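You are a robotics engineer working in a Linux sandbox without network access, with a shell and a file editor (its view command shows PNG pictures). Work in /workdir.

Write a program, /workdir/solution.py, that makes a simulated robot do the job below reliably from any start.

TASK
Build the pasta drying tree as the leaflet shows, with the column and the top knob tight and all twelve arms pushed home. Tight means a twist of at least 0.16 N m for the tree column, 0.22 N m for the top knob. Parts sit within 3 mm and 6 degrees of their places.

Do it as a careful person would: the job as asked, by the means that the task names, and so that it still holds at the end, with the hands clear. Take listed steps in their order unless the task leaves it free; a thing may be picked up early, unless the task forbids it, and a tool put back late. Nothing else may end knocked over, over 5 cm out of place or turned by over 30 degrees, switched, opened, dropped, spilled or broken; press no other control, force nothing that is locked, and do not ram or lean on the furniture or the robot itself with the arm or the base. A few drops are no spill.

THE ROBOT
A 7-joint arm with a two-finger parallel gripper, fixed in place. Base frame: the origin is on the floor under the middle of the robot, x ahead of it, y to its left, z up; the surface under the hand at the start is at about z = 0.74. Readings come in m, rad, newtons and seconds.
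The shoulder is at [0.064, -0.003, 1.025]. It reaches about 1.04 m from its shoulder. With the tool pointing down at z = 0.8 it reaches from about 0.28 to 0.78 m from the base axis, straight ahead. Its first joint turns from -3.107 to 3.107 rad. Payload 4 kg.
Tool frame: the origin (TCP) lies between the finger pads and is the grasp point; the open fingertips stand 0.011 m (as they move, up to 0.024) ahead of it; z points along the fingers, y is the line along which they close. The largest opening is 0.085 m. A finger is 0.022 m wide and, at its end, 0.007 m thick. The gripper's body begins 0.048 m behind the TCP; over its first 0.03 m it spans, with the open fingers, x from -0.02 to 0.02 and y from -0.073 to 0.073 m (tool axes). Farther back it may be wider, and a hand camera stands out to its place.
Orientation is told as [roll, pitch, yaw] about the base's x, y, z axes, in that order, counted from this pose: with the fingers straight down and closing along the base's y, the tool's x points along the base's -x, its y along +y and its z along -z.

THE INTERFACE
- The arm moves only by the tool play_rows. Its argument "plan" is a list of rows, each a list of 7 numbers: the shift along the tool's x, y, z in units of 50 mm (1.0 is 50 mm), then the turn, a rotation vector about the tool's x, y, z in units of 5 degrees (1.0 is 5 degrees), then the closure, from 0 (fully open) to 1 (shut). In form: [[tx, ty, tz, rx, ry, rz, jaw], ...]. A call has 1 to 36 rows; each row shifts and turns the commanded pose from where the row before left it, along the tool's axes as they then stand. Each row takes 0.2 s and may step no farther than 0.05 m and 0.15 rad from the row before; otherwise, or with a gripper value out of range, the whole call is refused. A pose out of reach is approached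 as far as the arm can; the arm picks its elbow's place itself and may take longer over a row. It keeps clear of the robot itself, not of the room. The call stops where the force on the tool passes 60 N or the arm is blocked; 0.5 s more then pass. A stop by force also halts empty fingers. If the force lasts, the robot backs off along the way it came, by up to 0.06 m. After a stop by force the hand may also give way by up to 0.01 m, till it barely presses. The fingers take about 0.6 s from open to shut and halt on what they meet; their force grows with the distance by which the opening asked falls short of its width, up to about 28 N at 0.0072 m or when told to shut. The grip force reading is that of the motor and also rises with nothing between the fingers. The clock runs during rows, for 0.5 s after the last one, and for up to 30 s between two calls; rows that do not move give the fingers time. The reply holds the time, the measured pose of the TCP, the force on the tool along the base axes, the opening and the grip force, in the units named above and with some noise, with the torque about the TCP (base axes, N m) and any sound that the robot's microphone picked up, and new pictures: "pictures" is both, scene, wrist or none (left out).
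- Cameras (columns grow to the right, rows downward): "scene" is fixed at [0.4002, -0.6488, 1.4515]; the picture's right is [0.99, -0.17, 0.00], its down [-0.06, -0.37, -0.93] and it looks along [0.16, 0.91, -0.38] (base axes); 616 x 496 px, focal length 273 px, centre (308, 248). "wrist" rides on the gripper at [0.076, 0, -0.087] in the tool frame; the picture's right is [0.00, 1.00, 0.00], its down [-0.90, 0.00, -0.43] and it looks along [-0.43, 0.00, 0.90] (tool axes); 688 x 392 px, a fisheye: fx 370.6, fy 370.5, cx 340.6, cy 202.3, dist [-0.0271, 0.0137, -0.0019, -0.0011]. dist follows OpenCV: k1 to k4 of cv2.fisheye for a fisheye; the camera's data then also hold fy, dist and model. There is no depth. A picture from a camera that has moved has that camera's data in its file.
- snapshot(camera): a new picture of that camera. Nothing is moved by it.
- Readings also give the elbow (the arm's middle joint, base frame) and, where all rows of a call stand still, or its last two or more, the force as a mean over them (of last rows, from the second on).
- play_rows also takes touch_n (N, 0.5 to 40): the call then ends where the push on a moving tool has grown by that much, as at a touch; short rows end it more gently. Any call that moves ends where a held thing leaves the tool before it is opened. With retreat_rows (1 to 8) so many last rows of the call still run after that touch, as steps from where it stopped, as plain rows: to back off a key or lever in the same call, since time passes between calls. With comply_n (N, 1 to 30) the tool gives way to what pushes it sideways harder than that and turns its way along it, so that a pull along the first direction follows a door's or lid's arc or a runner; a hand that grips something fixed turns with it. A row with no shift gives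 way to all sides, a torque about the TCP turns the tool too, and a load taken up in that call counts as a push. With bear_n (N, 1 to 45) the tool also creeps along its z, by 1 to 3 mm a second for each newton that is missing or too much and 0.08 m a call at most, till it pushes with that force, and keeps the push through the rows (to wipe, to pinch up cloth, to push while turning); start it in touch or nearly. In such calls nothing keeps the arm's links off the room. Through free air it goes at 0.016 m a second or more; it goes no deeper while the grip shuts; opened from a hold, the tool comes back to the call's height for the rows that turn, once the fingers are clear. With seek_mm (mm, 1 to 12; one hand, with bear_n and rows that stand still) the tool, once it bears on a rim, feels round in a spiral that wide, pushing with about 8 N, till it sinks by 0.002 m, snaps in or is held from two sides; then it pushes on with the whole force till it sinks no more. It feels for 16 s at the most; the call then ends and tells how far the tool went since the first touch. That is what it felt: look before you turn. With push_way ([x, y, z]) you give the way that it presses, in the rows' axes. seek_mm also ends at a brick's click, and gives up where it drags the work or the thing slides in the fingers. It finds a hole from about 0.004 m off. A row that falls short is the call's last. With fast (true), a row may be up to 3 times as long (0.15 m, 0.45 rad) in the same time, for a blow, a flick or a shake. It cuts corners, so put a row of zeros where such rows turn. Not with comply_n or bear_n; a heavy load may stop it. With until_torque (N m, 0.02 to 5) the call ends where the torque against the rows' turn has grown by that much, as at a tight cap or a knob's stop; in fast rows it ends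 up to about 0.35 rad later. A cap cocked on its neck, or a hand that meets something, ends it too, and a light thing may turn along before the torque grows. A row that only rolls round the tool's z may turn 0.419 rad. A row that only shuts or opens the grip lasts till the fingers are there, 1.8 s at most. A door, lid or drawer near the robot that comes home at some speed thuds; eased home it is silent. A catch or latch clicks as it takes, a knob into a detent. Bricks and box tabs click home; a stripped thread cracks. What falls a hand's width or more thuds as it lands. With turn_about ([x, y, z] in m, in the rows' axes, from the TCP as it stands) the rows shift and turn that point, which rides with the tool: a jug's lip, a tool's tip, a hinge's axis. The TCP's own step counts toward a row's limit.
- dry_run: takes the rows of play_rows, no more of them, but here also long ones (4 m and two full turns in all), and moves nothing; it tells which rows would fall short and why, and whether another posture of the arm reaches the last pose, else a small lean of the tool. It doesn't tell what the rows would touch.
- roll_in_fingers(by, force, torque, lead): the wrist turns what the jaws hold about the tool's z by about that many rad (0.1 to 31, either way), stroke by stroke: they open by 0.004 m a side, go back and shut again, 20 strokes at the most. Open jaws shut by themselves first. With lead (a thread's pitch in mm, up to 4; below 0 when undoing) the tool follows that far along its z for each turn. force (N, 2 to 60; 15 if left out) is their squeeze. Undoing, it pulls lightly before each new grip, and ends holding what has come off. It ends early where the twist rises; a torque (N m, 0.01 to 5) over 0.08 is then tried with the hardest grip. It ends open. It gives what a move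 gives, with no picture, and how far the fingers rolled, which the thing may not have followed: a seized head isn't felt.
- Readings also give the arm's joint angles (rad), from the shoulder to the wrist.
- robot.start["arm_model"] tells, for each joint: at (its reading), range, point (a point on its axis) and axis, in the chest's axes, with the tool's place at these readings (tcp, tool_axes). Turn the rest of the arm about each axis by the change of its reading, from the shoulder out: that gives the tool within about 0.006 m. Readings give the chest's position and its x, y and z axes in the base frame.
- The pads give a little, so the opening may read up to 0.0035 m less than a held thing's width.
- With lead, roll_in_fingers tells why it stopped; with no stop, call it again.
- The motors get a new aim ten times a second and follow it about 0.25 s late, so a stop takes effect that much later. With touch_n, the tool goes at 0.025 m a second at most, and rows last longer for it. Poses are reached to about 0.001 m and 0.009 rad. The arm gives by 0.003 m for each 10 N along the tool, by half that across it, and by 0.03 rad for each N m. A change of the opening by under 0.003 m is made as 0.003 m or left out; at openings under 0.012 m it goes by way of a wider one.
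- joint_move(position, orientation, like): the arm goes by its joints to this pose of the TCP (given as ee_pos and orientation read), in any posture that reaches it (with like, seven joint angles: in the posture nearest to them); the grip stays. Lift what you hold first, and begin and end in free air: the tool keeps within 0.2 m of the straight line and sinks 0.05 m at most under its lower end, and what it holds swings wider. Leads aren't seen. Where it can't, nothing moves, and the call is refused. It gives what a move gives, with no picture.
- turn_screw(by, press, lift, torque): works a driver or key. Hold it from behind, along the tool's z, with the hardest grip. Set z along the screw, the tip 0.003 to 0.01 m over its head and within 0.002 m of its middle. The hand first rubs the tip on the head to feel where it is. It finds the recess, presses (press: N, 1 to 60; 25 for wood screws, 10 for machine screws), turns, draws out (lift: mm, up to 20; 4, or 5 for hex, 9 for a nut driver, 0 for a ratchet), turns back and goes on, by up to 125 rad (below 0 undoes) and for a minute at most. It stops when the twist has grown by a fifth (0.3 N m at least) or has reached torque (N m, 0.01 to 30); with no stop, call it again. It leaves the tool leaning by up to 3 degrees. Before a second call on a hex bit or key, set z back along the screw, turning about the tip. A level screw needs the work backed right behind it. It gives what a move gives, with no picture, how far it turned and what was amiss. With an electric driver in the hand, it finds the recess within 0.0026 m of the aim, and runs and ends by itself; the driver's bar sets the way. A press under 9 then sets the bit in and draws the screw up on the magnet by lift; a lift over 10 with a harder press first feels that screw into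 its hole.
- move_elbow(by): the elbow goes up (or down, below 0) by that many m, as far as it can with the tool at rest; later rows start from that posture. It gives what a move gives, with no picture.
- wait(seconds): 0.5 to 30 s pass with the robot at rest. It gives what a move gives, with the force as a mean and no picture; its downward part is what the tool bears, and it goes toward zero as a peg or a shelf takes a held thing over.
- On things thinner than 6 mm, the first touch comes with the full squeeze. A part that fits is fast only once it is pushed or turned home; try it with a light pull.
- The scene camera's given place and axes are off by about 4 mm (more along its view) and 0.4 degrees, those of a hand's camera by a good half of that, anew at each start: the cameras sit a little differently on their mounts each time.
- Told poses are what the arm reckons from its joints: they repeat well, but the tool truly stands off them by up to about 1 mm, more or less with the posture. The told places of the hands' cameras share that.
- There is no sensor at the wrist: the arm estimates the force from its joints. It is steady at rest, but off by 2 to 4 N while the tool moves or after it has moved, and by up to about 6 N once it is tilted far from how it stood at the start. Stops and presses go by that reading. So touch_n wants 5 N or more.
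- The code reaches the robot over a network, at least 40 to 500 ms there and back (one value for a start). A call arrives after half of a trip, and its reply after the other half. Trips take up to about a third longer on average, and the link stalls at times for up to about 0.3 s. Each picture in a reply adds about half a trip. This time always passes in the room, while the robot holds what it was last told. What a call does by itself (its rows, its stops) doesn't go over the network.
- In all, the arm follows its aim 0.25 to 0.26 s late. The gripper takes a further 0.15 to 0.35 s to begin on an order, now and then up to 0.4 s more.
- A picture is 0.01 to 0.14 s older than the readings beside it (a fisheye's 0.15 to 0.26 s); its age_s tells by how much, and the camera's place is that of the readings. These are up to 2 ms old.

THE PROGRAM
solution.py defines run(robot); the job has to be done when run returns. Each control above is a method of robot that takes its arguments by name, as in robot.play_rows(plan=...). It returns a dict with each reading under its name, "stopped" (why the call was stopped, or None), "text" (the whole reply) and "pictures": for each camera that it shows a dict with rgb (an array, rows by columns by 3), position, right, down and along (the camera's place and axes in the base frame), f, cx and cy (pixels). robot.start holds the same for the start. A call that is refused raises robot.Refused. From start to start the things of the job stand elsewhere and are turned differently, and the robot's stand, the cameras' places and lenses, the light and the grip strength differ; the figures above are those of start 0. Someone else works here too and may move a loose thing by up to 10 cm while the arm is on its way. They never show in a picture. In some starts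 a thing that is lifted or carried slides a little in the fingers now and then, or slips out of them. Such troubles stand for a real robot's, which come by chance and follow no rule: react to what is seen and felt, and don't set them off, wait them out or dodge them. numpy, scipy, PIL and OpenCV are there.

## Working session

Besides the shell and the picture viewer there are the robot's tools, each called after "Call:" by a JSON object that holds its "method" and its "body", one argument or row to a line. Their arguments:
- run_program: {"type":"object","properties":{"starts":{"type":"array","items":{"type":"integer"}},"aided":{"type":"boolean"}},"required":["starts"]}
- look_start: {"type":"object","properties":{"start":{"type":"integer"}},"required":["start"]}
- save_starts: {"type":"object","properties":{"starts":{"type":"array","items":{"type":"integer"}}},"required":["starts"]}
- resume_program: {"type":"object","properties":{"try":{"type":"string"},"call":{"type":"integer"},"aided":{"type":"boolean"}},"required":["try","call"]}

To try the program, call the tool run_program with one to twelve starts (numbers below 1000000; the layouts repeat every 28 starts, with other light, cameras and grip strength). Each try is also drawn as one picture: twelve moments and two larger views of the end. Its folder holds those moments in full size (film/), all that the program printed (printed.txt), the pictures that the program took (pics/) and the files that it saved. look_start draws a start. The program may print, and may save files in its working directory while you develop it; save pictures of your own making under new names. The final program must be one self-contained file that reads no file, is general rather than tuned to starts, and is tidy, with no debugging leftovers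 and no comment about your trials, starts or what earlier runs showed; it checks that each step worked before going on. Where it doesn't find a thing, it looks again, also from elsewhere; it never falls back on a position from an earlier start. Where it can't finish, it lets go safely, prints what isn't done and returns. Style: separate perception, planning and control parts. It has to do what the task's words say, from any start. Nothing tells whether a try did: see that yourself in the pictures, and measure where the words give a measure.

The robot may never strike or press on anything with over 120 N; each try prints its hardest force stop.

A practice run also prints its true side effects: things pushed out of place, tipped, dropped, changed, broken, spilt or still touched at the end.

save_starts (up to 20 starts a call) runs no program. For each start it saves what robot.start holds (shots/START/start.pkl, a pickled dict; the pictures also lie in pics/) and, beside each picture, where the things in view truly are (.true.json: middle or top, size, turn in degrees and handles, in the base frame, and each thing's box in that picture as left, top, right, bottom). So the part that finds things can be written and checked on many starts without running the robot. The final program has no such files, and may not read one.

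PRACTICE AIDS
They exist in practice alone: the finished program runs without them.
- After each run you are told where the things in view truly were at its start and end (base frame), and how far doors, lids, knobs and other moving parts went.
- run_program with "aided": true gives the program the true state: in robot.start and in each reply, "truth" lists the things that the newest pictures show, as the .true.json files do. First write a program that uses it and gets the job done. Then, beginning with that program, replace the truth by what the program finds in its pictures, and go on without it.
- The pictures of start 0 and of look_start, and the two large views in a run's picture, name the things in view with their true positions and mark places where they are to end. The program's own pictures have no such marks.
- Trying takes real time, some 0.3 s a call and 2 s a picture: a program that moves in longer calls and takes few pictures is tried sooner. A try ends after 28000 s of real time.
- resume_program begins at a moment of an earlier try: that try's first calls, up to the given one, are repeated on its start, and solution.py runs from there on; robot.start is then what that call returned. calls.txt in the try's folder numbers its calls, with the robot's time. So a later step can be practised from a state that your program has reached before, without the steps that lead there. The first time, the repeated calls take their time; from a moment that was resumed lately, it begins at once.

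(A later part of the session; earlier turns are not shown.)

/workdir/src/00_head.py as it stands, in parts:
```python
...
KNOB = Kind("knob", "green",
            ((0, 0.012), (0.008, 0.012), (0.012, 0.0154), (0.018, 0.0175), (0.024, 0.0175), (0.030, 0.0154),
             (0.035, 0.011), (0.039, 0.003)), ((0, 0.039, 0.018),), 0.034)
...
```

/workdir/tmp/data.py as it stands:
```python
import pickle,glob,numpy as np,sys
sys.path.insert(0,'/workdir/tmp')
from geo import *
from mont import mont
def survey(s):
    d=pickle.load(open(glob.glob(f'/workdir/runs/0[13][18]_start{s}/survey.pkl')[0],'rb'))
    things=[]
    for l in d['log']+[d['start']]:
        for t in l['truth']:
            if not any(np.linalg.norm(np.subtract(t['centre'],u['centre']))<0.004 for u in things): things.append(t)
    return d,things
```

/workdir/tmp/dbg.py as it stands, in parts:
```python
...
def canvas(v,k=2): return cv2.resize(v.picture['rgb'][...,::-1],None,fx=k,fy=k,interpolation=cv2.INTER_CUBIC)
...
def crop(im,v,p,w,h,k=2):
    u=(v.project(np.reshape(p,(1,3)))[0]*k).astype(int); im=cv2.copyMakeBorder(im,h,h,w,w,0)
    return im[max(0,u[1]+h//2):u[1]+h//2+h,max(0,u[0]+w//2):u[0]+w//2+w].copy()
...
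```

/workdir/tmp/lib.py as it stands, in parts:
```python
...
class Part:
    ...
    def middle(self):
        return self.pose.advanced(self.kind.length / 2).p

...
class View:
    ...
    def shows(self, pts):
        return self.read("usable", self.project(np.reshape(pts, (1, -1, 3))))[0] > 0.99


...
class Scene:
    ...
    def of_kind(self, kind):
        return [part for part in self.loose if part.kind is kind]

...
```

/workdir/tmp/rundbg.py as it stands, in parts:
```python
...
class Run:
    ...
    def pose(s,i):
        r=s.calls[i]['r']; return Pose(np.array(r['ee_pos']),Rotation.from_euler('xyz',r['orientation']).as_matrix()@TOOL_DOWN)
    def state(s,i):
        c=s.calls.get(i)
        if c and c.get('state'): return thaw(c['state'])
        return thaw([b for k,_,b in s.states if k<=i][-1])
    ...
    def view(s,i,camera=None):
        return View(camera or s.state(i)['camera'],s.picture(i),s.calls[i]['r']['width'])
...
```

```bash
cd /workdir; cat src/30_finding.py src/60_control.py
```

```text
# ======================================================================================
# Perception: finding things on the table
# ======================================================================================

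class TopView:
    """The colour maps of several views, laid on level grids over an upright box."""

    def __init__(self, views, area, cell):
        self.views, self.area, self.cell = views, area, cell
        xs, ys = (np.arange(-half, half, cell) for half in area.half[:2])
        self.places = area.pose.world(np.stack([*np.meshgrid(xs, ys), np.zeros((len(ys), len(xs)))], -1))
        self.lookups = {}

    def lookup(self, z):
        """For each view: its pixel for each cell, whether it shows it, and from how far aside."""
        if z not in self.lookups:
            pts = np.dstack([self.places[..., :2], np.full(self.places.shape[:2], z)])
            self.lookups[z] = []
            for view in self.views:
                pixels, eye = view.project(pts), view.pose.p
                shown = view.read("usable", pixels) > 0.99
                self.lookups[z].append((pixels, shown, (level_distance(pts, eye) / (eye[2] - z)).astype(np.float32)))
        return self.lookups[z]

    def layer(self, name, z, spread=0.3):
        """A map at height z; a small spread prefers the views that look straight down."""
        total, weight = 0.0, 1e-9
        for view, (pixels, shown, aside) in zip(self.views, self.lookup(z)):
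            share = shown * (aside < 1.8) / (1 + (aside / spread) ** 4)
            total, weight = total + share * view.read(name, pixels), weight + share
        return (total / weight).astype(np.float32)

    def cells(self, length):
        return max(1, int(round(length / self.cell)))

    def ring_mean(self, layer, inner, outer):
        steps = np.arange(-self.cells(outer), self.cells(outer) + 1) * self.cell
        radius = np.hypot(*np.meshgrid(steps, steps))
        kernel = ((radius >= inner) & (radius <= outer)).astype(np.float32)
        return cv2.filter2D(layer, -1, kernel / kernel.sum())

    def box_mean(self, layer, length, width, along=0.0, across=0.0):
        """Means over boxes whose length runs along the rows, so far off each cell."""
        mean = cv2.blur(layer, (self.cells(length) | 1, self.cells(width) | 1))
        return np.roll(mean, (-round(across / self.cell), -round(along / self.cell)), (0, 1))

    def best_turn(self, layer, measure, turns):
        """For each cell the best score of measure over the turns, and the bearing of that turn."""
        size = layer.shape[::-1]
        best, best_turn = np.full(layer.shape, -9, np.float32), np.zeros(layer.shape)
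        for turn in turns:
            canvas = np.abs(about(2, turn)[:2, :2]) @ size + self.cells(0.06)
            warp = cv2.getRotationMatrix2D((size[0] / 2, size[1] / 2), np.degrees(turn), 1)
            warp[:, 2] += (canvas - size) / 2
            score = measure(cv2.warpAffine(layer, warp, tuple(canvas.astype(int))))
            score = cv2.warpAffine(score, warp, size, flags=cv2.INTER_LINEAR | cv2.WARP_INVERSE_MAP)
            best_turn[score > best] = turn
            best = np.maximum(best, score)
        return best, best_turn + bearing(self.area.pose.R[:, 0])

    def rectangles(self, layer, length, width, step):
        """For each cell how well a rectangle round it is filled and its rim is empty, and its bearing."""
        def filled(turned):
            sides = sum(self.box_mean(turned, length, 0.015, across=s * (width / 2 + 0.008)) for s in (-1, 1))
            ends = sum(self.box_mean(turned, 0.015, width, along=s * (length / 2 + 0.008)) for s in (-1, 1))
            return self.box_mean(turned, length, width) - 0.08 * (sides + ends)

        return self.best_turn(layer, filled, np.radians(np.arange(0, 180, step)))

    def peaks(self, score, least, apart):
        """Cells of the local maxima, best first."""
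        top = (score >= least) & (score == ndimage.maximum_filter(score, self.cells(2 * apart) | 1))
        chosen = []
        for cell in sorted(zip(*np.nonzero(top)), key=lambda c: -score[c]):
            if all(level_distance(self.places[cell], self.places[other]) > apart for other in chosen):
                chosen.append(cell)
        return chosen


def table_points(views, shoulder):
    """The places round the robot at which the views show bare table."""
    top = TopView(views, Box(upright(at_height(shoulder, TABLE_Z)), np.array([1.2, 1.2, 0])), 0.006)
    bare = ndimage.binary_opening(top.layer("table", TABLE_Z) > 0.5, iterations=2)
    return top.places[bare]


def find_table(views, shoulder):
    """The table top as a flat box whose x points away from the robot."""
    pts = table_points(views, shoulder) - at_height(shoulder, TABLE_Z)
    if len(pts) < 3000:
        raise Trouble("the table was not found")
    bins = np.arange(-1.5, 1.5, 0.006)

    def counts(angle):
        return ndimage.gaussian_filter1d(np.histogram(pts @ heading(angle), bins)[0].astype(float), 1)

    angles = bearing(pts.mean(0)) + np.radians(np.arange(-45, 45, 0.5))
    yaw = max(angles, key=lambda angle: np.diff(counts(angle)).max())
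    spans = [bins[:-1][c > 0.25 * c.max()][[0, -1]] + (0, 0.006) for c in (counts(yaw), counts(yaw + np.pi / 2))]
    frame = upright(at_height(shoulder, TABLE_Z), yaw)
    return Box(upright(frame.world([*np.mean(spans, 1), 0]), yaw), np.array([*np.ptp(spans, axis=1) / 2, 0]))


def find_leaflet(views, table):
    """The leaning board as a thin box whose x points away from its printed face, or None."""
    top = TopView(views, table, 0.004)

    def bottom_edge(white):
        behind = top.box_mean(white, 0.02, LEAFLET_WIDTH - 0.02, along=0.012)
        before = top.box_mean(white, 0.012, LEAFLET_WIDTH - 0.02, along=-0.008)
        beside = sum(top.box_mean(white, 0.012, 0.03, 0.008, side * (LEAFLET_WIDTH / 2 + 0.02)) for side in (-1, 1))
        return behind - before - 0.1 * beside

    score, yaw = top.best_turn(top.layer("white", TABLE_Z + 0.003), bottom_edge, np.radians(np.arange(-60, 61, 1.5)))
    for cell in top.peaks(score, 0.4, 0.2):
        foot = Pose(top.places[cell], about(2, yaw[cell]) @ about(1, LEAFLET_LEAN))
        half = np.array([0.004, LEAFLET_WIDTH / 2 + 0.01, LEAFLET_HEIGHT / 2 + 0.005])
        return Box(foot @ upright((0.002, 0, LEAFLET_HEIGHT / 2)), half)
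    return None


def find_racks(views, table):
    """The footprints of the racks as flat boxes whose x runs along the rails."""
    top = TopView(views, table, 0.003)
    score, yaw = top.rectangles(top.layer("wood", TABLE_Z + 0.012), RACK_LENGTH, RACK_WIDTH, 1.5)
    return [Box(upright(top.places[cell], yaw[cell]), np.array([RACK_LENGTH / 2, RACK_WIDTH / 2, 0]))
            for cell in top.peaks(score, 0.65, 0.14)]


class Finder:
    """Finds the parts that stand or lie on the table in some views."""

    def __init__(self, views, scene):
        self.views, self.scene = [view.without(scene.screens()) for view in views], scene
        self.top = TopView(self.views, Box(scene.table.pose, scene.table.half + 0.04), 0.002)
        self.on_table = scene.table.covers(self.top.places)
        self.off_racks = np.ones_like(self.on_table)
        for rack in scene.racks:
            self.off_racks &= ~rack.covers(self.top.places, 0.005)

    def near_views(self, part):
        """The few views that show the most of a part from nearest by."""
        shares = [(view.shows(part.core()).mean(), view) for view in self.views]
        shares.sort(key=lambda pair: np.linalg.norm(pair[1].pose.p - part.middle) / (0.5 + pair[0]))
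        return [view for share, view in shares if share > 0.3][:3]

    def confirmed(self, guesses, ways, least):
        """The guesses that fit edges."""
        parts = [fitted_lengthwise(guess, ways, views) for guess in guesses if (views := self.near_views(guess))]
        return self.distinct([part for part in parts if part.support >= least])

    @staticmethod
    def distinct(parts):
        """The parts, best first, without those that lie over or under a better one."""
        kept = []
        for part in sorted(parts, key=lambda p: -p.support):
            gaps = [np.sort(k.distance(part.core() * (1, 1, 0) + k.middle[2] * UP))[2] for k in kept]
            if min(gaps, default=1) > 0.001:
                kept.append(part)
        return kept

    def standing(self, kind, least=0.6):
        top = self.top
        if kind is COLUMN:
            wood = np.mean([top.layer("wood", TABLE_Z + z, 1.5) for z in (0.01, 0.06, 0.11)], 0)
            score = top.ring_mean(wood, 0, 0.012) * self.off_racks - 0.3 * top.ring_mean(wood, 0.035, 0.05)
        else:
            layer = top.layer(kind.colour, TABLE_Z + 0.7 * kind.profile[-1][0])
            around = top.ring_mean(layer, kind.radius + 0.005, kind.radius + 0.011)
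            score = top.ring_mean(layer, 0.006, 0.9 * kind.radius) - around
        cells = top.peaks(score * self.on_table, 0.45, kind.radius)[:8]
        guesses = [Part(kind, upright(at_height(top.places[cell], TABLE_Z))) for cell in cells]
        return self.confirmed(guesses, lambda _: sliding(0.006), least)

    def strays(self, kind):
        """Parts that have fallen: they may lie on their side, lean on something, or stand on a rack or the base."""
        top, width = self.top, 2 * np.median([radius for _, radius in kind.profile])
        score, yaw = top.rectangles(top.layer(kind.colour, TABLE_Z + width / 2), kind.profile[-1][0], width, 6)
        cells = top.peaks(score * self.on_table * (self.off_racks | (kind.colour != "wood")), 0.45, width)[:5]
        raised, tipped = [], []
        for cell in cells:
            ground = self.scene.ground(top.places[cell])
            raised += [Part(kind, upright(ground))]
            tipped += [lying(kind, ground, yaw[cell] + k * np.pi / 4) for k in range(4 if kind.reversible else 8)]
        tipped = self.confirmed(raised + tipped, lambda part: floating(part, (0.006, 0.006, 0.003), 0.12), 0.55)
        return (self.confirmed(raised, lambda _: sliding(0.006), 0.6)
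                + [replace(part, support=part.support - (0.2 if part.standing else 0.07)) for part in tipped])

    def all_of(self, kind, wanted):
        if kind is ARM:
            return self.arms()
        parts = self.standing(kind)
        sure = sum(part.support > (0.8 if kind.colour == "wood" else 0.95) for part in parts)
        return parts if sure >= wanted else self.distinct(parts + self.strays(kind))

    def arms(self):
        top, guesses = self.top, []

        def bar(lit):
            centre = top.box_mean(lit, 0.006, 0.006)
            flanks = np.maximum(np.roll(lit, top.cells(0.008), 0), np.roll(lit, -top.cells(0.008), 0))
            ridge = ramp((centre - top.box_mean(flanks, 0.006, 0.002)) / (centre + 30), 0.0, 0.14).astype(np.float32)
            beyond = sum(top.box_mean(ridge, 0.01, 0.002, along=s * (ARM.length / 2 + 0.008)) for s in (-1, 1))
            return top.box_mean(ridge, ARM.length - 0.004, 0.002) - 0.08 * beyond

        for height, where in ((ARM.radius, self.on_table), (RACK_HEIGHT, ~self.off_racks)):
            score, yaw = top.best_turn(top.layer("lit wood", TABLE_Z + height), bar, np.radians(np.arange(0, 180, 3)))
            for cell in top.peaks(score * where, 0.45, 0.009)[:40]:
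                guesses += self.resting(top.places[cell], yaw[cell])
        arms = self.confirmed([arm for arm in guesses if not self.scene.is_rail(arm)],
                              lambda arm: floating(arm, (0.006, 0.006, 0.003), 0.04), 0.4)
        arms = [laid_down(arm, views) for arm in arms if arm.middle[2] > TABLE_Z and (views := self.near_views(arm))]
        return [arm for arm in arms if not self.scene.is_rail(arm) and self.scene.table.covers(arm.middle, -0.012)]

    def resting(self, middle, yaw):
        """Guesses of how an arm seen at this place rests: on the table, on a rack, or across its edge."""
        ends = middle + np.outer((-1, 1), ARM.length / 2 * heading(yaw))
        spots = np.linspace(*ends, 9)
        raised = np.any([rack.covers(spots, 0.008) for rack in self.scene.racks] + [self.scene.on_base(spots)], 0)
        low, plate, high = ARM.radius, ARM.radius + RACK_FLOOR, RACK_HEIGHT
        heights = [(low, low)]
        if any(rack.covers(middle) and np.abs(rack.pose.local(ends)[:, 1]).max() < RAIL_OFFSET - low
               for rack in self.scene.racks):
            heights = [(plate, plate)]
        elif raised[:4].any() and raised[5:].any():
            heights = [(high, high), (plate, plate), (plate, high + 0.006), (high + 0.006, plate)]
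        elif raised.any():
            heights += [(low, h)[::1 if raised[5:].any() else -1] for h in (plate, high + 0.004, high + 0.016)]
        pairs = [ends * (1, 1, 0) + np.outer(TABLE_Z + np.array(pair), UP) for pair in heights]
        return [Part(ARM, Pose(one, axes_along(other - one))) for one, other in pairs]


@dataclass
class Scene:
    """All that is known about the room: the fixed things, the tree so far and the loose parts."""
    shoulder: np.ndarray
    table: Box = None
    leaflet: Box = None
    racks: list = field(default_factory=list)
    base: Part = None
    mounted: list = field(default_factory=list)     # support stays 0 until a part has been seen on the tree
    loose: list = field(default_factory=list)
    misses: list = field(default_factory=list)      # where a part was seen but could not be picked up

    def trust(self, part):
        return part.support - 0.25 * sum(np.linalg.norm(miss - part.middle) < 0.012 for miss in self.misses)

    def of_kind(self, kind):
        return [part for part in self.loose if part.kind is kind]

    def built(self, *kinds):
        return [part for part in self.mounted if part.kind in kinds]

    def arms_of(self, hub):
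        return [arm for arm in self.built(ARM) if abs(arm.pose.p[2] - hub.middle[2]) < HUB.length / 2]

    def free_holes(self, hub):
        arms = self.arms_of(hub)
        return [hole for hole in hole_poses(hub.pose) if all(arm.pose.axis @ hole.axis < 0.7 for arm in arms)]

    def protrusion(self, arm):
        """How much further out a mounted arm ends than one that is home."""
        return level_distance(arm.reversed().p, self.base.pose.p) - HOLE_BOTTOM - ARM.length

    def standing_out(self, allowed):
        """The mounted arms that stand out by more than is allowed, the worst first."""
        return sorted((arm for arm in self.built(ARM) if self.protrusion(arm) > allowed), key=self.protrusion)[::-1]

    def is_rail(self, arm):
        """Whether what was taken for an arm is the rail of a rack."""
        for rack in self.racks:
            ends = rack.pose.local([arm.pose.p, arm.reversed().p])
            along, across, _ = np.abs(ends.mean(0))
            if abs(across - RAIL_OFFSET) < 0.009 and np.ptp(ends[:, 1]) < 0.025 and along < RACK_LENGTH / 2 + 0.02:
                return True
        return False

    def on_base(self, pts):
        return level_distance(pts, self.base.pose.p) < BASE.radius if self.base else np.zeros(len(pts), bool)

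    def ground(self, point):
        """The point under this one on which a part would rest."""
        on_rack = any(rack.covers(point) for rack in self.racks)
        return at_height(point, TABLE_Z + (BASE_HEIGHT if self.on_base(point[None])[0] else RACK_FLOOR * on_rack))

    def on_axis(self, z):
        return at_height(self.base.pose.p, z)

    def move_tree(self, shift=(0.0, 0.0), turn=0.0):
        centre = self.base.pose.p
        for part in [self.base] + self.mounted:
            part.pose = part.pose.turned(centre, turn * UP).shifted(at_height(shift, 0))

    def screens(self):
        """The tall things, which hide the table behind them; but not the leaflet's foot, where a part may lie."""
        board = [replace(self.leaflet, pose=self.leaflet.pose.advanced(0.025))] if self.leaflet else []
        return self.mounted + self.of_kind(COLUMN) + board

    def woodwork(self):
        """The things that have the colour of an arm."""
        racks = [Box(rack.pose, rack.half + RACK_HEIGHT * UP) for rack in self.racks]
        return racks + [part for part in self.mounted + self.loose if part.kind.colour == ARM.colour]

    def near_edge(self):
        """The drop at the table's edge on the robot's side, as an obstacle for parts."""
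        return Wall(self.table.pose.world(-self.table.half * (1, 0, 0)), self.table.pose.R[:, 0])

    def grounds(self):
        """What parts lie on; fingers may come very near to it."""
        floors = [Box(rack.pose, rack.half + RACK_FLOOR * UP) for rack in self.racks]
        return [Wall(TABLE_Z * UP, UP)] + floors

    def fixtures(self):
        """The robot's body, the leaflet, and the walls that may stand past the table's ends and far edge."""
        pose, half = self.table.pose, self.table.half
        walls = [Wall(pose.world(half * way), -pose.R @ way) for way in np.array([(1, 0, 0), (0, 1, 0), (0, -1, 0)])]
        robot = Box(upright(at_height(self.shoulder, TABLE_Z)), np.array([0.05, 0.05, 0.34]))
        return walls + [robot] + ([self.leaflet] if self.leaflet else [])

    def uprights(self, *without):
        """All obstacles but the grounds and the parts named."""
        rails = [Box(rack.pose @ upright((0, side * RAIL_OFFSET, 0)), np.array([RACK_LENGTH / 2, 0.007, RACK_HEIGHT]))
                 for rack in self.racks for side in (-1, 1)]
        parts = [part for part in [self.base] + self.mounted + self.loose if part and part not in without]
        return self.fixtures() + rails + parts

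    def obstacles(self, *without):
        return self.grounds() + self.uprights(*without)


# ======================================================================================
# Control: rows for the arm and the fingers
# ======================================================================================

class Arm:
    """Turns poses and paths into rows, and keeps the latest readings and what is in the hand."""

    SHIFT_UNIT, TURN_UNIT, MAX_ROWS = 0.05, np.radians(5), 36

    def __init__(self, robot):
        self.robot = robot
        self.kin = Kinematics(robot.start)
        self.closure, self.held = 0.0, None
        self.read(robot.start)
        self.aim = self.pose

    def read(self, reply):
        self.reply = reply
        self.pose = Pose(np.array(reply["ee_pos"]),
                         Rotation.from_euler("xyz", reply["orientation"]).as_matrix() @ TOOL_DOWN)
        self.opening = reply["width"]
        self.force = np.array(reply.get("mean force", reply["force"]))

    def call(self, control, **arguments):
        try:
            self.read(getattr(self.robot, control)(**arguments))
        except self.robot.Refused as refusal:
            raise Trouble(f"the robot refused {control}: {refusal}") from refusal
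        return self.reply["stopped"]

    def posture(self):
        """The elbow-up posture for the present pose, on the winding that the wrist really has."""
        q = self.kin.inverse(self.pose)
        roll = self.reply["joint angles"][6]
        q[5] = roll + wrap(q[5] - roll)
        return q

    def load(self):
        return self.held.part(self.pose)

    def spheres(self, opening=None):
        """Spheres round the hand, opened to this width if that is wider, and round what it holds."""
        hand = hand_spheres(max(self.opening, opening or 0.0))
        return np.vstack([hand, self.held.spheres()]) if self.held else hand

    def grips(self, kind):
        """Whether the fingers are as far apart as a part of this kind is wide."""
        return -0.005 < self.opening - kind.grip_width < 0.0022

    def play(self, poses, **options):
        """Steps the commanded pose through the poses; returns why it stopped early, or None."""
        poses = self.line(self.aim, poses[0], 0.049, 0.148) + poses[1:]
        for first in range(0, len(poses), self.MAX_ROWS):
            aims = [self.aim, *poses[first:first + self.MAX_ROWS]]
            rows = [np.r_[one.local(other.p) / self.SHIFT_UNIT, turn_vector(one.R.T @ other.R) / self.TURN_UNIT,
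                          self.closure].tolist() for one, other in itertools.pairwise(aims)]
            stop = self.call("play_rows", plan=rows, **options)
            shift, turn = aims[-1].gap(self.pose)
            stop = stop or (FELL_SHORT if shift > 0.015 or turn > 0.05 else None)
            self.aim = self.pose if stop else aims[-1]
            if self.held and (self.opening < 0.004 or "left the tool" in (stop or "")):
                kind, self.held = self.held.kind, None
                raise Lost(f"the {kind.name} has left the fingers")
            if stop:
                return stop
        return None

    def line(self, start, goal, step=0.04, turn=0.13):
        """Poses along the straight line, at most one step apart."""
        shift, angle = start.gap(goal)
        count = int(max(1, np.ceil(shift / step), np.ceil(angle / turn)))
        return [start.towards(goal, (i + 1) / count) for i in range(count)]

    def push(self, goal, step=0.003, **options):
        """Goes straight towards a goal at which something may be in the way."""
        return self.play(self.line(self.aim, goal, step) + [goal], **options)

    def move(self, goal, step=0.02):
        """Goes straight to a goal through free air."""
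        if stop := self.play(self.line(self.aim, goal, step) + [goal]):
            raise Trouble(f"a straight move was stopped: {stop}")
        self.settle()

    def settle(self):
        """In free air, takes the measured pose as a hint of where the commanded one really is."""
        self.aim = self.aim.towards(self.pose, 0.6)

    def travel(self, goal, obstacles, opening=None):
        """Goes to the goal round the obstacles.

        Empty fingers take on the opening on the way, or at the goal if the start is too narrow for that.
        """
        q_goal, opening = self.kin.inverse(goal), None if self.held else opening
        if self.kin.margin(q_goal) < -0.06:
            raise NoWay("a pose is out of reach")
        narrow = self.kin.gaps(self.posture()[None], self.spheres(opening), obstacles)[0] < 0.002
        spheres = self.spheres(None if narrow else opening)
        for _ in range(3):
            self.keep_elbow_up()
            legs = RoadMap(self.kin, self.posture(), q_goal, spheres, obstacles).legs()
            if legs is None:
                raise NoWay("there is no clear path to a pose")
            if opening and not narrow:
                self.closure = self.closure_for(opening)
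            stop = self.follow(self.paced(legs, goal), obstacles)
            if stop not in (None, FELL_SHORT):
                raise Lost(f"something is in the robot's way ({stop})")
            if self.pose.gap(goal)[0] < 0.008 and stop is None:
                break
        else:
            raise NoWay("the arm fell short of a pose")
        if opening and narrow:
            trace("   opens late")
            self.grip(opening)

    def follow(self, poses, obstacles):
        """Plays a path; where the arm's links pass near something, in short stretches with the elbow kept up."""
        postures = self.kin.inverse(stack(poses))
        tight = self.kin.link_clearance(postures, obstacles).min() < 0.045
        for stretch in np.array_split(np.arange(len(poses)), -(-len(poses) // 7) if tight else 1):
            if stop := self.play([poses[i] for i in stretch]):
                return stop
            self.settle()
            self.keep_elbow_up(self.kin.ELBOW_PLAY if tight else 0.08)
        return None

    def paced(self, legs, goal):
        """Row poses along dense legs, with a rest at each corner and at half speed where the elbow passes the mast."""
        poses = []
        for leg in legs:
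            shifts = np.linalg.norm(np.diff(leg.p, axis=0), axis=1) / 0.04
            turns = np.linalg.norm(turn_vector(leg.R[1:] @ np.swapaxes(leg.R[:-1], 1, 2)), axis=1) / 0.13
            by_mast = self.kin.swing(self.kin.inverse(leg[1:])) > 0.1
            effort = np.r_[0, np.cumsum(np.maximum(shifts, turns) * (1 + by_mast))]
            for mark in np.linspace(0, effort[-1], int(np.ceil(effort[-1])) + 1)[1:]:
                index = np.interp(mark, effort, np.arange(len(effort)))
                low = min(int(index), len(effort) - 2)
                pose = leg[low].towards(leg[low + 1], index - low)
                poses += self.line(poses[-1] if poses else self.aim, pose, 0.049, 0.148)
            poses += poses[-1:]
        return poses[:-1] + self.line(poses[-1] if poses else self.aim, goal) + [goal]

    def keep_elbow_up(self, slack=0.08):
        """Paths are planned for the elbow at its highest, but it drifts aside as the arm moves."""
        if np.linalg.norm(self.kin.forward(self.posture())[0] - self.reply["elbow"]) > slack:
            self.call("move_elbow", by=0.3)
            self.settle()

    @staticmethod
    def closure_for(opening):
        return float(np.clip(1 - opening / MAX_OPENING, 0, 1))

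    def grip(self, opening):
        self.closure = self.closure_for(opening)
        self.play([self.aim])

    def roll(self, angle, torque):
        """Rolls what is between the fingers clockwise down a thread; returns how far, and why it stopped or None."""
        stop = self.call("roll_in_fingers", by=angle, force=20, torque=torque, lead=1000 * THREAD_PITCH)
        self.aim, self.closure = self.pose, self.closure_for(self.opening)
        trace("rolled", angle, torque, self.reply["fingers rolled"], stop, self.pose.p)
        return self.reply["fingers rolled"], stop

    def picture(self):
        """A picture of the hand camera, taken once the arm is at rest."""
        self.play([self.aim], pictures="wrist")
        return self.reply["pictures"]["wrist"]
```

```bash
cd /workdir; cat tmp/rundbg.py tmp/dbg.py exp/trace.py tmp/mkresume.py; sed -n '/STEP setting the knob/,$p' runs/064_start19/trace.txt | cut -c1-220 | head -90
```

```text
import sys; sys.path.insert(0,'/workdir/tmp')
import pickle, io, glob
import lib
from lib import *
from dbg import canvas, dots, draw, crop, mont
np.set_printoptions(precision=4,suppress=True,linewidth=200)
class _U(pickle.Unpickler):
    def persistent_load(s,pid): return getattr(lib,pid[1])
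def thaw(b): return None if b is None else _U(io.BytesIO(b)).load()
def stream(f):
    out=[]
    try:
        with open(f,'rb') as h:
            while True: out.append(pickle.load(h))
    except (EOFError,FileNotFoundError): pass
    return out
class Run:
    def __init__(s,name):
        s.dir=sorted(glob.glob(f'/workdir/runs/{name}*'))[0]
        s.calls={c['i']:c for c in stream(s.dir+'/calls.pkl')}
        s.states=stream(s.dir+'/states.pkl')
        s.pics=[i for i,c in s.calls.items() if c['pic']]
        s.files=dict(zip(s.pics,sorted(glob.glob(s.dir+'/pics/*_wrist.png'),key=lambda f:int(f.split('/')[-1].split('_')[0]))[1:]))
    def pose(s,i):
        r=s.calls[i]['r']; return Pose(np.array(r['ee_pos']),Rotation.from_euler('xyz',r['orientation']).as_matrix()@TOOL_DOWN)
    def state(s,i):
        c=s.calls.get(i)
        if c and c.get('state'): return thaw(c['state'])
        return thaw([b for k,_,b in s.states if k<=i][-1])
    def picture(s,i):
        p=dict(s.calls[i]['pic']); p['rgb']=cv2.imread(s.files[i])[...,::-1].copy(); return p
    def view(s,i,camera=None):
        return View(camera or s.state(i)['camera'],s.picture(i),s.calls[i]['r']['width'])
    def truth(s,i,name=''):
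        return [t for t in s.calls[i]['r'].get('truth',[]) if name in t['name']]
    def arm(s,i):
        st=s.state(i); a=Arm.__new__(Arm); a.kin=st['kin']; a.closure=st['closure']; a.read(s.calls[i]['r']); a.aim=a.pose; return a
import sys; sys.path.insert(0,'/workdir/tmp')
import data, geo
from mont import mont
from lib import *
import lib
np.set_printoptions(precision=4,suppress=True,linewidth=200)
def canvas(v,k=2): return cv2.resize(v.picture['rgb'][...,::-1],None,fx=k,fy=k,interpolation=cv2.INTER_CUBIC)
def dots(im,v,pts,col,k=2,r=1):
    for u in v.project(np.reshape(pts,(-1,3))): cv2.circle(im,(int((u[0]+.5)*k*16-8),int((u[1]+.5)*k*16-8)),r*16//2,col,-1,cv2.LINE_AA,4)
def draw(im,v,part,k=2,edges=True):
    e=find_edges(part,v,0)
    if e is None: return
    dots(im,v,e.points,(0,0,255),k,2)
    if edges: dots(im,v,(e.points+(e.offset*e.pixel_size)[:,None]*e.outward)[e.strength>.5],(0,255,0),k,2)
def crop(im,v,p,w,h,k=2):
    u=(v.project(np.reshape(p,(1,3)))[0]*k).astype(int); im=cv2.copyMakeBorder(im,h,h,w,w,0)
    return im[max(0,u[1]+h//2):u[1]+h//2+h,max(0,u[0]+w//2):u[0]+w//2+w].copy()
def svs(s):
    d,th=data.survey(s); cam=HandCamera(); cam.learn_tint([l['pic'] for l in d['log']])
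    return [View(cam,l['pic'],0.085) for l in d['log']],th,d
import pickle
KINDS={k.name:k for k in (BASE,COLUMN,HUB,SPACER,KNOB,ARM)}
def scene(s):
    sc,parts=pickle.load(open(f'/workdir/tmp/scene{s}.pkl','rb'))
    for p in parts: p.kind=KINDS[p.kind.name]
    sc.base=[p for p in parts if p.kind is BASE][0]
    sc.loose=[p for p in parts if p.kind is not BASE and (p.kind is not SPACER or p.support>0.6)]
    return sc,Kinematics(data.survey(s)[0]['start'])
def tree(sc):
    ax=sc.base.pose.p
    sc.mounted=[Part(COLUMN,upright(at_height(ax,TABLE_Z+BASE_HEIGHT)))]
    for l in range(3):
        sc.mounted+=[Part(HUB,upright(at_height(ax,hub_foot(l)))),Part(SPACER,upright(at_height(ax,hub_foot(l)+HUB.length)))]
    sc.mounted+=[Part(KNOB,upright(at_height(ax,hub_foot(3))))]
    sc.loose=sc.of_kind(ARM)
import glob
def cal(s):
    d=pickle.load(open(sorted(glob.glob(f'/workdir/runs/0[34][90]_start{s}/survey.pkl'))[-1],'rb'))
    cam=HandCamera(); cam.learn_tint([l['pic'] for l in d['log'] if l['tag']=='sweep'])
    things=[]
    for l in d['log']+[d['start']]:
        for t in l['truth']:
            if not any(np.linalg.norm(np.subtract(t['centre'],u['centre']))<0.004 for u in things): things.append(t)
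    vs=[View(cam,l['pic'],l['opening']) for l in d['log']]
    for v,l in zip(vs,d['log']): v.tag=l['tag']
    return cam,vs,things,d


import os, pickle, io, sys, time as _time
np.set_printoptions(precision=4, suppress=True, linewidth=250)
_S = dict(robot=None, calls=0, time=0, truth=None, job=None, cpu=0.0, last=None)
class _P(pickle.Pickler):
    def persistent_id(s, o):
        if isinstance(o, type) and globals().get(o.__name__) is o and o.__module__ == Pose.__module__: return ('c', o.__name__)
        if isinstance(o, Kind) and globals().get(o.name.upper()) is o: return ('c', o.name.upper())
def _state():
    j = _S['job']
    if j is None: return None
    b = io.BytesIO(); e = j.eyes
    _P(b).dump(dict(scene=e.scene, camera=e.camera, kin=e.kin, bearings=e.bearings, held=e.arm.held, aim=e.arm.aim, closure=e.arm.closure, left=len(j.left), sweeps=e.sweeps))
    return b.getvalue()
def trace(*a):
    def f(v):
        if isinstance(v, (float, np.floating)): return f"{v:.2f}"
        if isinstance(v, np.ndarray): return str(np.round(v, 4 if v.size and np.abs(v).max() < 1.3 and a[0] in ('refit', 'tree', 'rolled') else 1))
        return str(v)[:600]
    with open('trace.txt', 'a') as o: o.write(f"[{_S['calls']} {_S['time']:.0f}s c{_S['cpu']:.0f}] " + ' '.join(map(f, a)) + '\n')
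    if a[0] in ('STEP', 'TROUBLE'):
        with open('states.pkl', 'ab') as o: pickle.dump((_S['calls'], str(a[1]), _state()), o)
class _Spy:
    def __init__(s, r): s.r = r; s.start = r.start; s.Refused = r.Refused
    def __getattr__(s, n):
        def call(**k):
            before = _state() if k.get('pictures') else None
            if _S['last'] is not None: _S['cpu'] += _time.process_time() - _S['last']
            r = getattr(s.r, n)(**k); _S['calls'] += 1; _S['time'] = r['time']
            if r.get('truth'): _S.setdefault('recent', []).append(r['truth'])
            odd = [l.split(';')[0] for l in r['text'].split('\n') if l.split(':')[0] not in ('stops so far','time','ee_pos','orientation','force','ft_torque','width','grip_force','joint angles','elbow','chest position','chest axes','truth','mean force','joints allow a turn about the tool\'s z of') and not l.startswith('picture') and l.strip() and not (n == 'roll_in_fingers' and l.split(':')[0] in ('fingers rolled', 'strokes')) and not (n == 'move_elbow' and l.startswith('out of reach')) and 'torque grew' not in l and 'changed by as much' not in l]
            if odd: trace('   !', n, ' | '.join(odd))
            with open('calls.pkl', 'ab') as o:
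                pickle.dump(dict(n=n, i=_S['calls'], k={a: b for a, b in k.items() if a != 'plan'}, rows=len(k.get('plan', ())), r={a: b for a, b in r.items() if a != 'pictures'}, state=before, pic={a: b for a, b in r['pictures']['wrist'].items() if a != 'rgb'} if r.get('pictures') else None), o)
            _S['last'] = _time.process_time()
            return r
        return call
_init = Job.__init__
def _new(self, robot):
    st = None
    if '_RESUME' in globals():
        import base64, zlib
        class _U(pickle.Unpickler):
            def persistent_load(s, pid): return globals()[pid[1]]
        st = _U(io.BytesIO(zlib.decompress(base64.b64decode(_RESUME)))).load()
        Kinematics.__init__ = lambda k, start: k.__dict__.update(st['kin'].__dict__)
    _init(self, robot); _S['job'] = self
    if st:
        self.scene.__dict__.update(st['scene'].__dict__)
        self.eyes.camera, self.eyes.bearings, self.eyes.sweeps = st['camera'], st['bearings'], st['sweeps']
        self.arm.held, self.arm.aim, self.arm.closure = st['held'], st['aim'], st['closure']
        self.left = self.left[-st['left']:][:_STEPS]; _S['calls'] = _CALL
Job.__init__ = _new
_run = run
def run(robot):
    _run(_Spy(robot))
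import sys,pickle,glob,base64,zlib
d=sorted(glob.glob(f'/workdir/runs/{sys.argv[1]}*'))[0]; call=int(sys.argv[2]); out=[]
with open(d+'/states.pkl','rb') as h:
    try:
        while True: out.append(pickle.load(h))
    except EOFError: pass
c,name,b=[o for o in out if o[0]==call][0]
print('resume at',c,name,file=sys.stderr)
print(f"\n_RESUME={base64.b64encode(zlib.compress(b))!r}\n_CALL={call}\n_STEPS={int(sys.argv[3]) if len(sys.argv)>3 else 99}\n")
[214 652s c94] STEP setting the knob on the rod
[214 652s c94] pick knob 1.54 lean 0.00 [-0.   0.  32.4]
[216 656s c94]    rests 0 [92.6 92.6 68.3 70.8 69.4 72.  73.6 70.9 72.4 70.5 68.7 70.3 67.1 75.3 75.  75.  75.6 69.6]
[216 656s c94]    sighted knob 0.93 [-0.5  1.2 -1. ]
[216 656s c94] refit knob 1.00 [0.3613 0.4453 0.    ] [ 0.2994 -0.381   0.7595]
[216 656s c94]    anew 1.54 56.00 lean 0.00 [-0.   0.  32.4]
[220 663s c95]    ! play_rows stopped in row 6: the held thing left the tool
[220 663s c95] TROUBLE the knob has left the fingers
[242 703s c96]    sighted tree 0.94 [ 0.2  1.2 -0.6]
[242 703s c96]    sighted tree 0.85 [ 0.   0.7 -0.7]
[242 703s c96] tree [ 0.1775 -0.0099  0.    ] [ 0.3814 -0.0046  0.74  ]
[242 703s c96]    yaw -0.83 0.33 20.50
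[242 703s c96]    yaw -0.67 0.35 51.38
[242 703s c96]    yaw 0.26 0.45 82.04
[242 703s c96] stock k0.89 a0.98 a0.97 a0.97 a0.96 a0.96 a0.95 a0.95 a0.95 a0.93 a0.91 a0.91 a0.86
[242 703s c96] pick knob 1.60 lean 0.00 [-0.   0.  32.4]
[245 725s c113]    rests 0 [80.9 80.9 58.7 59.9 53.  62.6 62.3 60.6 55.3 59.  60.5 61.2 72.4 74.5 89.9 89.8 68.5 60.6]
[245 725s c113]    sighted knob 0.81 [-0.8  0.2 -0.4]
[245 725s c113] refit knob 0.89 [ 0.9764 -0.237   0.    ] [ 0.2506 -0.4244  0.7595]
[245 725s c113]    anew 1.60 56.00 lean 0.00 [-0.   0.  32.4]
[251 739s c114] held knob 0.41 0.61 foot [-2.2 -1.  -2.3] tip 0.10 35.60
[251 739s c114]    sighted rod 0.00 [0. 0. 0.]
[255 746s c115]    sighted tree 0.87 [0.3 0.3 0.1]
[255 746s c115]    sighted tree 0.99 [-0.1  2.1 -0.6]
[255 746s c115] tree [-0.0839 -0.1608  0.    ] [ 0.3813 -0.0048  0.74  ]
[255 746s c115]    yaw 0.49 0.36 20.99
[255 746s c115]    yaw -0.03 0.33 51.35
[255 746s c115]    yaw -0.27 0.37 81.76
[258 752s c115] peck [ 0. -0.  0.] 0.69 [0.1 2.1 1.1]
[261 755s c115] peck [-1.3  1.3  0. ] 1.09 [0.4 0.5 1.4]
[264 759s c115] peck [ 1.3 -1.3  0. ] 0.49 [ 0.5 -0.4  1.6]
[267 762s c115] peck [1.3 1.3 0. ] 0.79 [0.8 0.5 1.3]
[270 765s c115] peck [-1.3 -1.3  0. ] 0.69 [0.1 0.  0.2]
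[274 770s c115] held knob 0.33 0.58 foot [ 1.2  0.6 -3.2] tip 0.25 32.80
[274 770s c115]    sighted rod 0.00 [0. 0. 0.]
[278 778s c116]    sighted tree 0.95 [-0.1  1.1 -0.1]
[278 778s c116]    sighted tree 0.95 [-0.3  0.6 -0.5]
[278 778s c116] tree [-0.2313  0.3133  0.    ] [ 0.3811 -0.0045  0.74  ]
[278 778s c116]    yaw -0.43 0.31 20.56
[278 778s c116]    yaw -0.02 0.40 51.33
[278 778s c116]    yaw -0.59 0.29 81.18
[281 783s c116] peck [0. 0. 0.] 3.98 [-0.4  1.2  2. ]
[282 784s c116] TROUBLE the knob does not go on its post
[295 802s c117]    ! play_rows heard: thud | stopped in row 5: the held thing left the tool
[295 802s c117] TROUBLE the knob has left the fingers
[318 840s c119]    sighted tree 0.92 [ 0.5  1.7 -0.8]
[318 840s c119]    sighted tree 0.88 [ 0.6  0.7 -0.7]
[318 840s c119] tree [ 0.2892 -0.5089  0.    ] [ 0.3814 -0.005   0.74  ]
[318 840s c119]    yaw -0.59 0.32 19.97
[318 840s c119]    yaw 0.05 0.37 51.37
[318 840s c119]    yaw 0.72 0.45 81.90
[318 840s c119] stock k0.92[ 0.412 -0.239  0.756][ 0.45  0.89 -0.07] a0.99 a0.99 a0.98 a0.96 a0.96 a0.96 a0.94 a0.94 a0.93 a0.90 a0.89 a0.84
[318 840s c119] pick knob 0.68 lean 1.10 [13.7  0.  28.8]
[323 866s c136]    rests 0 [99.4 78.  67.6 71.5 99.4 99.5 75.5 73.6 65.1 55.5 56.4 54.2 55.2 57.4 58.4 54.3 57.3 54. ]
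[323 866s c136] refit knob 0.99 [-0.3608  0.0033 -0.531 ] [ 0.4113 -0.2388  0.7555]
[323 866s c136]    anew 0.60 56.00 lean 1.10 [13.7  0.  28.8]
[329 881s c137] held knob 0.84 0.87 foot [-0.1  0.8 -0.1] tip 0.04 33.30
[329 881s c137]    sighted rod 0.50 [ 0.2  1.8 -1.9]
[331 884s c138] peck [-0.  0.  0.] -7.89 [ 2.5  1.7 -0.6]
[331 884s c138] rest 0.61 [ 2.5  1.7 -0.6]
[335 889s c138]    sighted knob 0.99 [-0.1  1.3  0.6]
[335 889s c138]    sighted tree 0.96 [ 0.6  1.3 -0.3]
[335 889s c138] STEP screwing the knob tight
[339 957s c138] rolled 12.00 0.22 12.01 None [ 0.382  -0.0057  1.0666]
[340 1018s c138] rolled 12.00 0.22 12.01 None [ 0.382  -0.006   1.0651]
[341 1067s c138] rolled 12.00 0.22 12.01 None [ 0.3824 -0.0054  1.0631]
[342 1094s c138]    ! roll_in_fingers stopped: the twist at the wrist rose to the torque asked for
[342 1094s c138] rolled 9.68 0.22 2.55 the twist at the wrist rose to the torque asked for [ 0.3826 -0.0055  1.0623]
[343 1107s c138]    ! roll_in_fingers stopped: the twist at the wrist rose to the torque asked for
[343 1107s c138] rolled 1.00 0.33 0.35 the twist at the wrist rose to the torque asked for [ 0.3825 -0.0053  1.0624]
[349 1118s c138]    sighted tree 0.93 [-0.3  2.  -0.6]
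[349 1118s c138]    sighted tree 0.91 [ 0.   1.  -0.4]
[349 1118s c138] tree [0.2371 0.0591 0.    ] [ 0.3812 -0.0046  0.74  ]
[349 1118s c138]    yaw 1.29 0.38 21.27
[349 1118s c138]    yaw 1.08 0.38 52.46
[349 1118s c138]    yaw 0.62 0.48 82.52
[353 1138s c139]    ! roll_in_fingers stopped: the twist at the wrist rose to the torque asked for
[353 1138s c139] undo 0.16 rolled -0.04 strokes 2 the twist at the wrist rose to the torque asked for
[354 1152s c139]    ! roll_in_fingers stopped: the twist at the wrist rose to the torque asked for
[354 1152s c139] undo 0.18 rolled -0.02 strokes 2 the twist at the wrist rose to the torque asked for
[355 1165s c139]    ! roll_in_fingers stopped: the twist at the wrist rose to the torque asked for
[355 1165s c139] undo 0.20 rolled -0.04 strokes 2 the twist at the wrist rose to the torque asked for
[356 1178s c139]    ! roll_in_fingers stopped: the twist at the wrist rose to the torque asked for
[356 1178s c139] undo 0.22 rolled -0.04 strokes 2 the twist at the wrist rose to the torque asked for
[357 1194s c139] undo 0.24 rolled -0.80 strokes 2 None
[358 1210s c139]    ! roll_in_fingers stopped: the twist at the wrist rose to the torque asked for
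[358 1210s c139] do 0.22 rolled 0.72 strokes 2 the twist at the wrist rose to the torque asked for
[359 1223s c139]    ! roll_in_fingers stopped: the twist at the wrist rose to the torque asked for
[359 1223s c139] do 0.24 rolled 0.04 strokes 2 the twist at the wrist rose to the torque asked for
[360 1236s c139]    ! roll_in_fingers stopped: the twist at the wrist rose to the torque asked for
```

```bash
cd /workdir/tmp; cat > t_up.py <<'EOF'
from rundbg import *
r=Run('064_start19')
print([i for i in r.pics if 214<=i<=330])
ims=[]
k=r.state(245)['scene'].of_kind(KNOB)[0]
print(k.pose.p,k.pose.axis)
for i in r.pics:
    if 220<i<=245:
        v=r.view(i)
        if v.shows(k.middle[None])[0]:
            ims.append(crop(canvas(v,4),v,k.middle,360,360,4)); print(i,v.pose.p)
v=r.view(216); k0=r.state(216)['scene'].of_kind(KNOB)[0]
ims.append(crop(canvas(v,4),v,k0.middle,360,360,4))
for i in (251,274):
    v=r.view(i); ims.append(crop(canvas(v,2),v,r.pose(i).p,360,360,2))
while len(ims)%4: ims.append(ims[0]*0)
cv2.imwrite('o.png',np.vstack([np.hstack(ims[j:j+4]) for j in range(0,len(ims),4)]))
EOF
python3 t_up.py
```

```text
[214, 216, 222, 224, 226, 228, 230, 232, 234, 236, 238, 240, 242, 245, 251, 253, 255, 274, 276, 278, 284, 286, 288, 290, 292, 294, 298, 300, 302, 304, 306, 308, 310, 312, 314, 316, 318, 321, 323, 329]
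[ 0.2496 -0.4242  0.74  ] [0. 0. 1.]
222 [ 0.0483 -0.5596  1.1814]
224 [ 0.2136 -0.5388  1.1826]
240 [0.4208 0.2    1.0809]
242 [0.5306 0.0081 1.1434]
245 [ 0.2875 -0.4882  0.9374]
```

View /workdir/tmp/o.png

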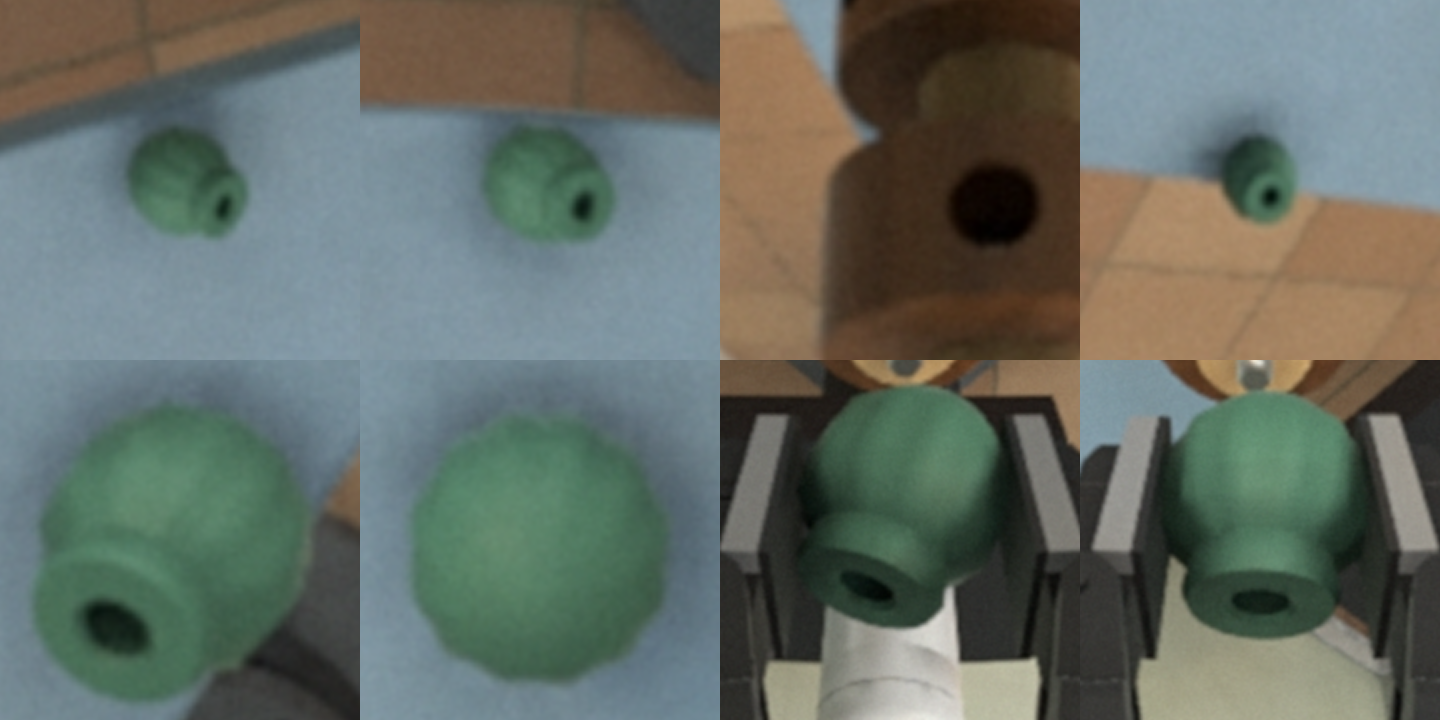

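```bash
cd /workdir; cp -r src tmp/src_064; grep -n "def carried" -A6 src/40_planning.py; cat tmp/ed.py; cat tmp/lint.py; cat tmp/strip.py; ls runs | wc -l; ls runs | tail -40 | tr '\n' ' '; df -h /workdir | tail -1
```

```text
33:def carried(poses, spheres):
34-    return poses.p[..., None, :] + spheres[:, :3] @ np.swapaxes(poses.R, -1, -2)
35-
36-
37-def clearance(pts, radii, obstacles):
38-    """For each set of spheres the smallest gap to the obstacles; gaps over 5 cm are not told apart."""
39-    gap = np.full(len(pts), 0.05)
def sub(path, old, new, count=1):
    path='/workdir/src/'+path if '/' not in path else path
    s=open(path).read(); assert old in s, (path, old); open(path,'w').write(s.replace(old,new,count))
def between(path, a, b, new):
    path='/workdir/src/'+path if '/' not in path else path
    s=open(path).read(); i=s.index(a); j=s.index(b,i) if b else len(s); open(path,'w').write(s[:i]+new+s[j:])
import ast,re,collections,sys
src=open('/workdir/solution.py').read(); t=ast.parse(src)
for i,l in enumerate(src.splitlines(),1):
    if len(l)>120: print('long',i,len(l),l.strip()[:90])
    if l!=l.rstrip(): print('trail',i)
uses=collections.Counter()
for n in ast.walk(t):
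    if isinstance(n,ast.Name) and isinstance(n.ctx,ast.Load): uses[n.id]+=1
    if isinstance(n,ast.Attribute) and isinstance(n.ctx,ast.Load): uses[n.attr]+=1
for n in ast.walk(t):
    if isinstance(n,(ast.FunctionDef,ast.ClassDef)) and not uses[n.name] and not n.name.startswith('__') and n.name!='run': print('unused def',n.name)
    if isinstance(n,ast.Attribute) and isinstance(n.ctx,ast.Store) and not uses[n.attr]: print('unused attr',n.attr)
    if isinstance(n,(ast.Module,ast.ClassDef)):
        for s in n.body:
            if isinstance(s,(ast.Assign,ast.AnnAssign)):
                for x in ast.walk(s):
                    if isinstance(x,ast.Name) and isinstance(x.ctx,ast.Store) and not uses[x.id]: print('unused const',x.id)
    if isinstance(n,(ast.Import,ast.ImportFrom)):
        for a in n.names:
            if not uses[(a.asname or a.name)]: print('unused import',a.name)
    if isinstance(n,ast.FunctionDef):
        st={x.id for x in ast.walk(n) if isinstance(x,ast.Name) and isinstance(x.ctx,ast.Store)}|{a.arg for a in n.args.args}
        ld={x.id for x in ast.walk(n) if isinstance(x,ast.Name) and isinstance(x.ctx,ast.Load)}
        for v in st-ld-{'_','self'}: print('unused local',n.name,v)
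import builtins
defined={x.id for x in ast.walk(t) if isinstance(x,ast.Name) and isinstance(x.ctx,ast.Store)}|{x.name for x in ast.walk(t) if isinstance(x,(ast.FunctionDef,ast.ClassDef,ast.ExceptHandler)) and x.name}|{a.arg for x in ast.walk(t) if isinstance(x,ast.arguments) for a in x.args+x.kwonlyargs+[y for y in (x.vararg,x.kwarg) if y]}|{(a.asname or a.name) for x in ast.walk(t) if isinstance(x,(ast.Import,ast.ImportFrom)) for a in x.names}|set(dir(builtins))
for x in ast.walk(t):
    if isinstance(x,ast.Name) and x.id not in defined: print('undefined',x.id,x.lineno)
print(len(src.splitlines()),'lines')
"""Removes the trace(...) statements from the program on stdin."""
import ast, sys
src = sys.stdin.read()
drop = set()
for node in ast.walk(ast.parse(src)):
    if isinstance(node, ast.Expr) and isinstance(node.value, ast.Call) and getattr(node.value.func, "id", "") == "trace":
        drop |= set(range(node.lineno, node.end_lineno + 1))
out = "".join(l for i, l in enumerate(src.splitlines(True), 1) if i not in drop).rstrip() + "\n"
assert "trace" not in out
ast.parse(out)
sys.stdout.write(out)
105
044_start31 044_start33 045_start6 045_start8 046_start10 046_start8 047_start14 047_start15 048_start16 048_start17 049_start16 050_start16 051_start16 051_start17 052_start16 053_start18 053_start19 054_start20 054_start21 055_start22 055_start23 056_start24 056_start25 057_start25 058_start26 058_start27 059_start26 059_start28 060_start29 060_start30 060_start32 060_start34 061_start30 062_start20 062_start24 063_start20 064_start19 064_start20 064_start24 064_start34 /dev/vda        252G  4.5G   77G   6% /
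```

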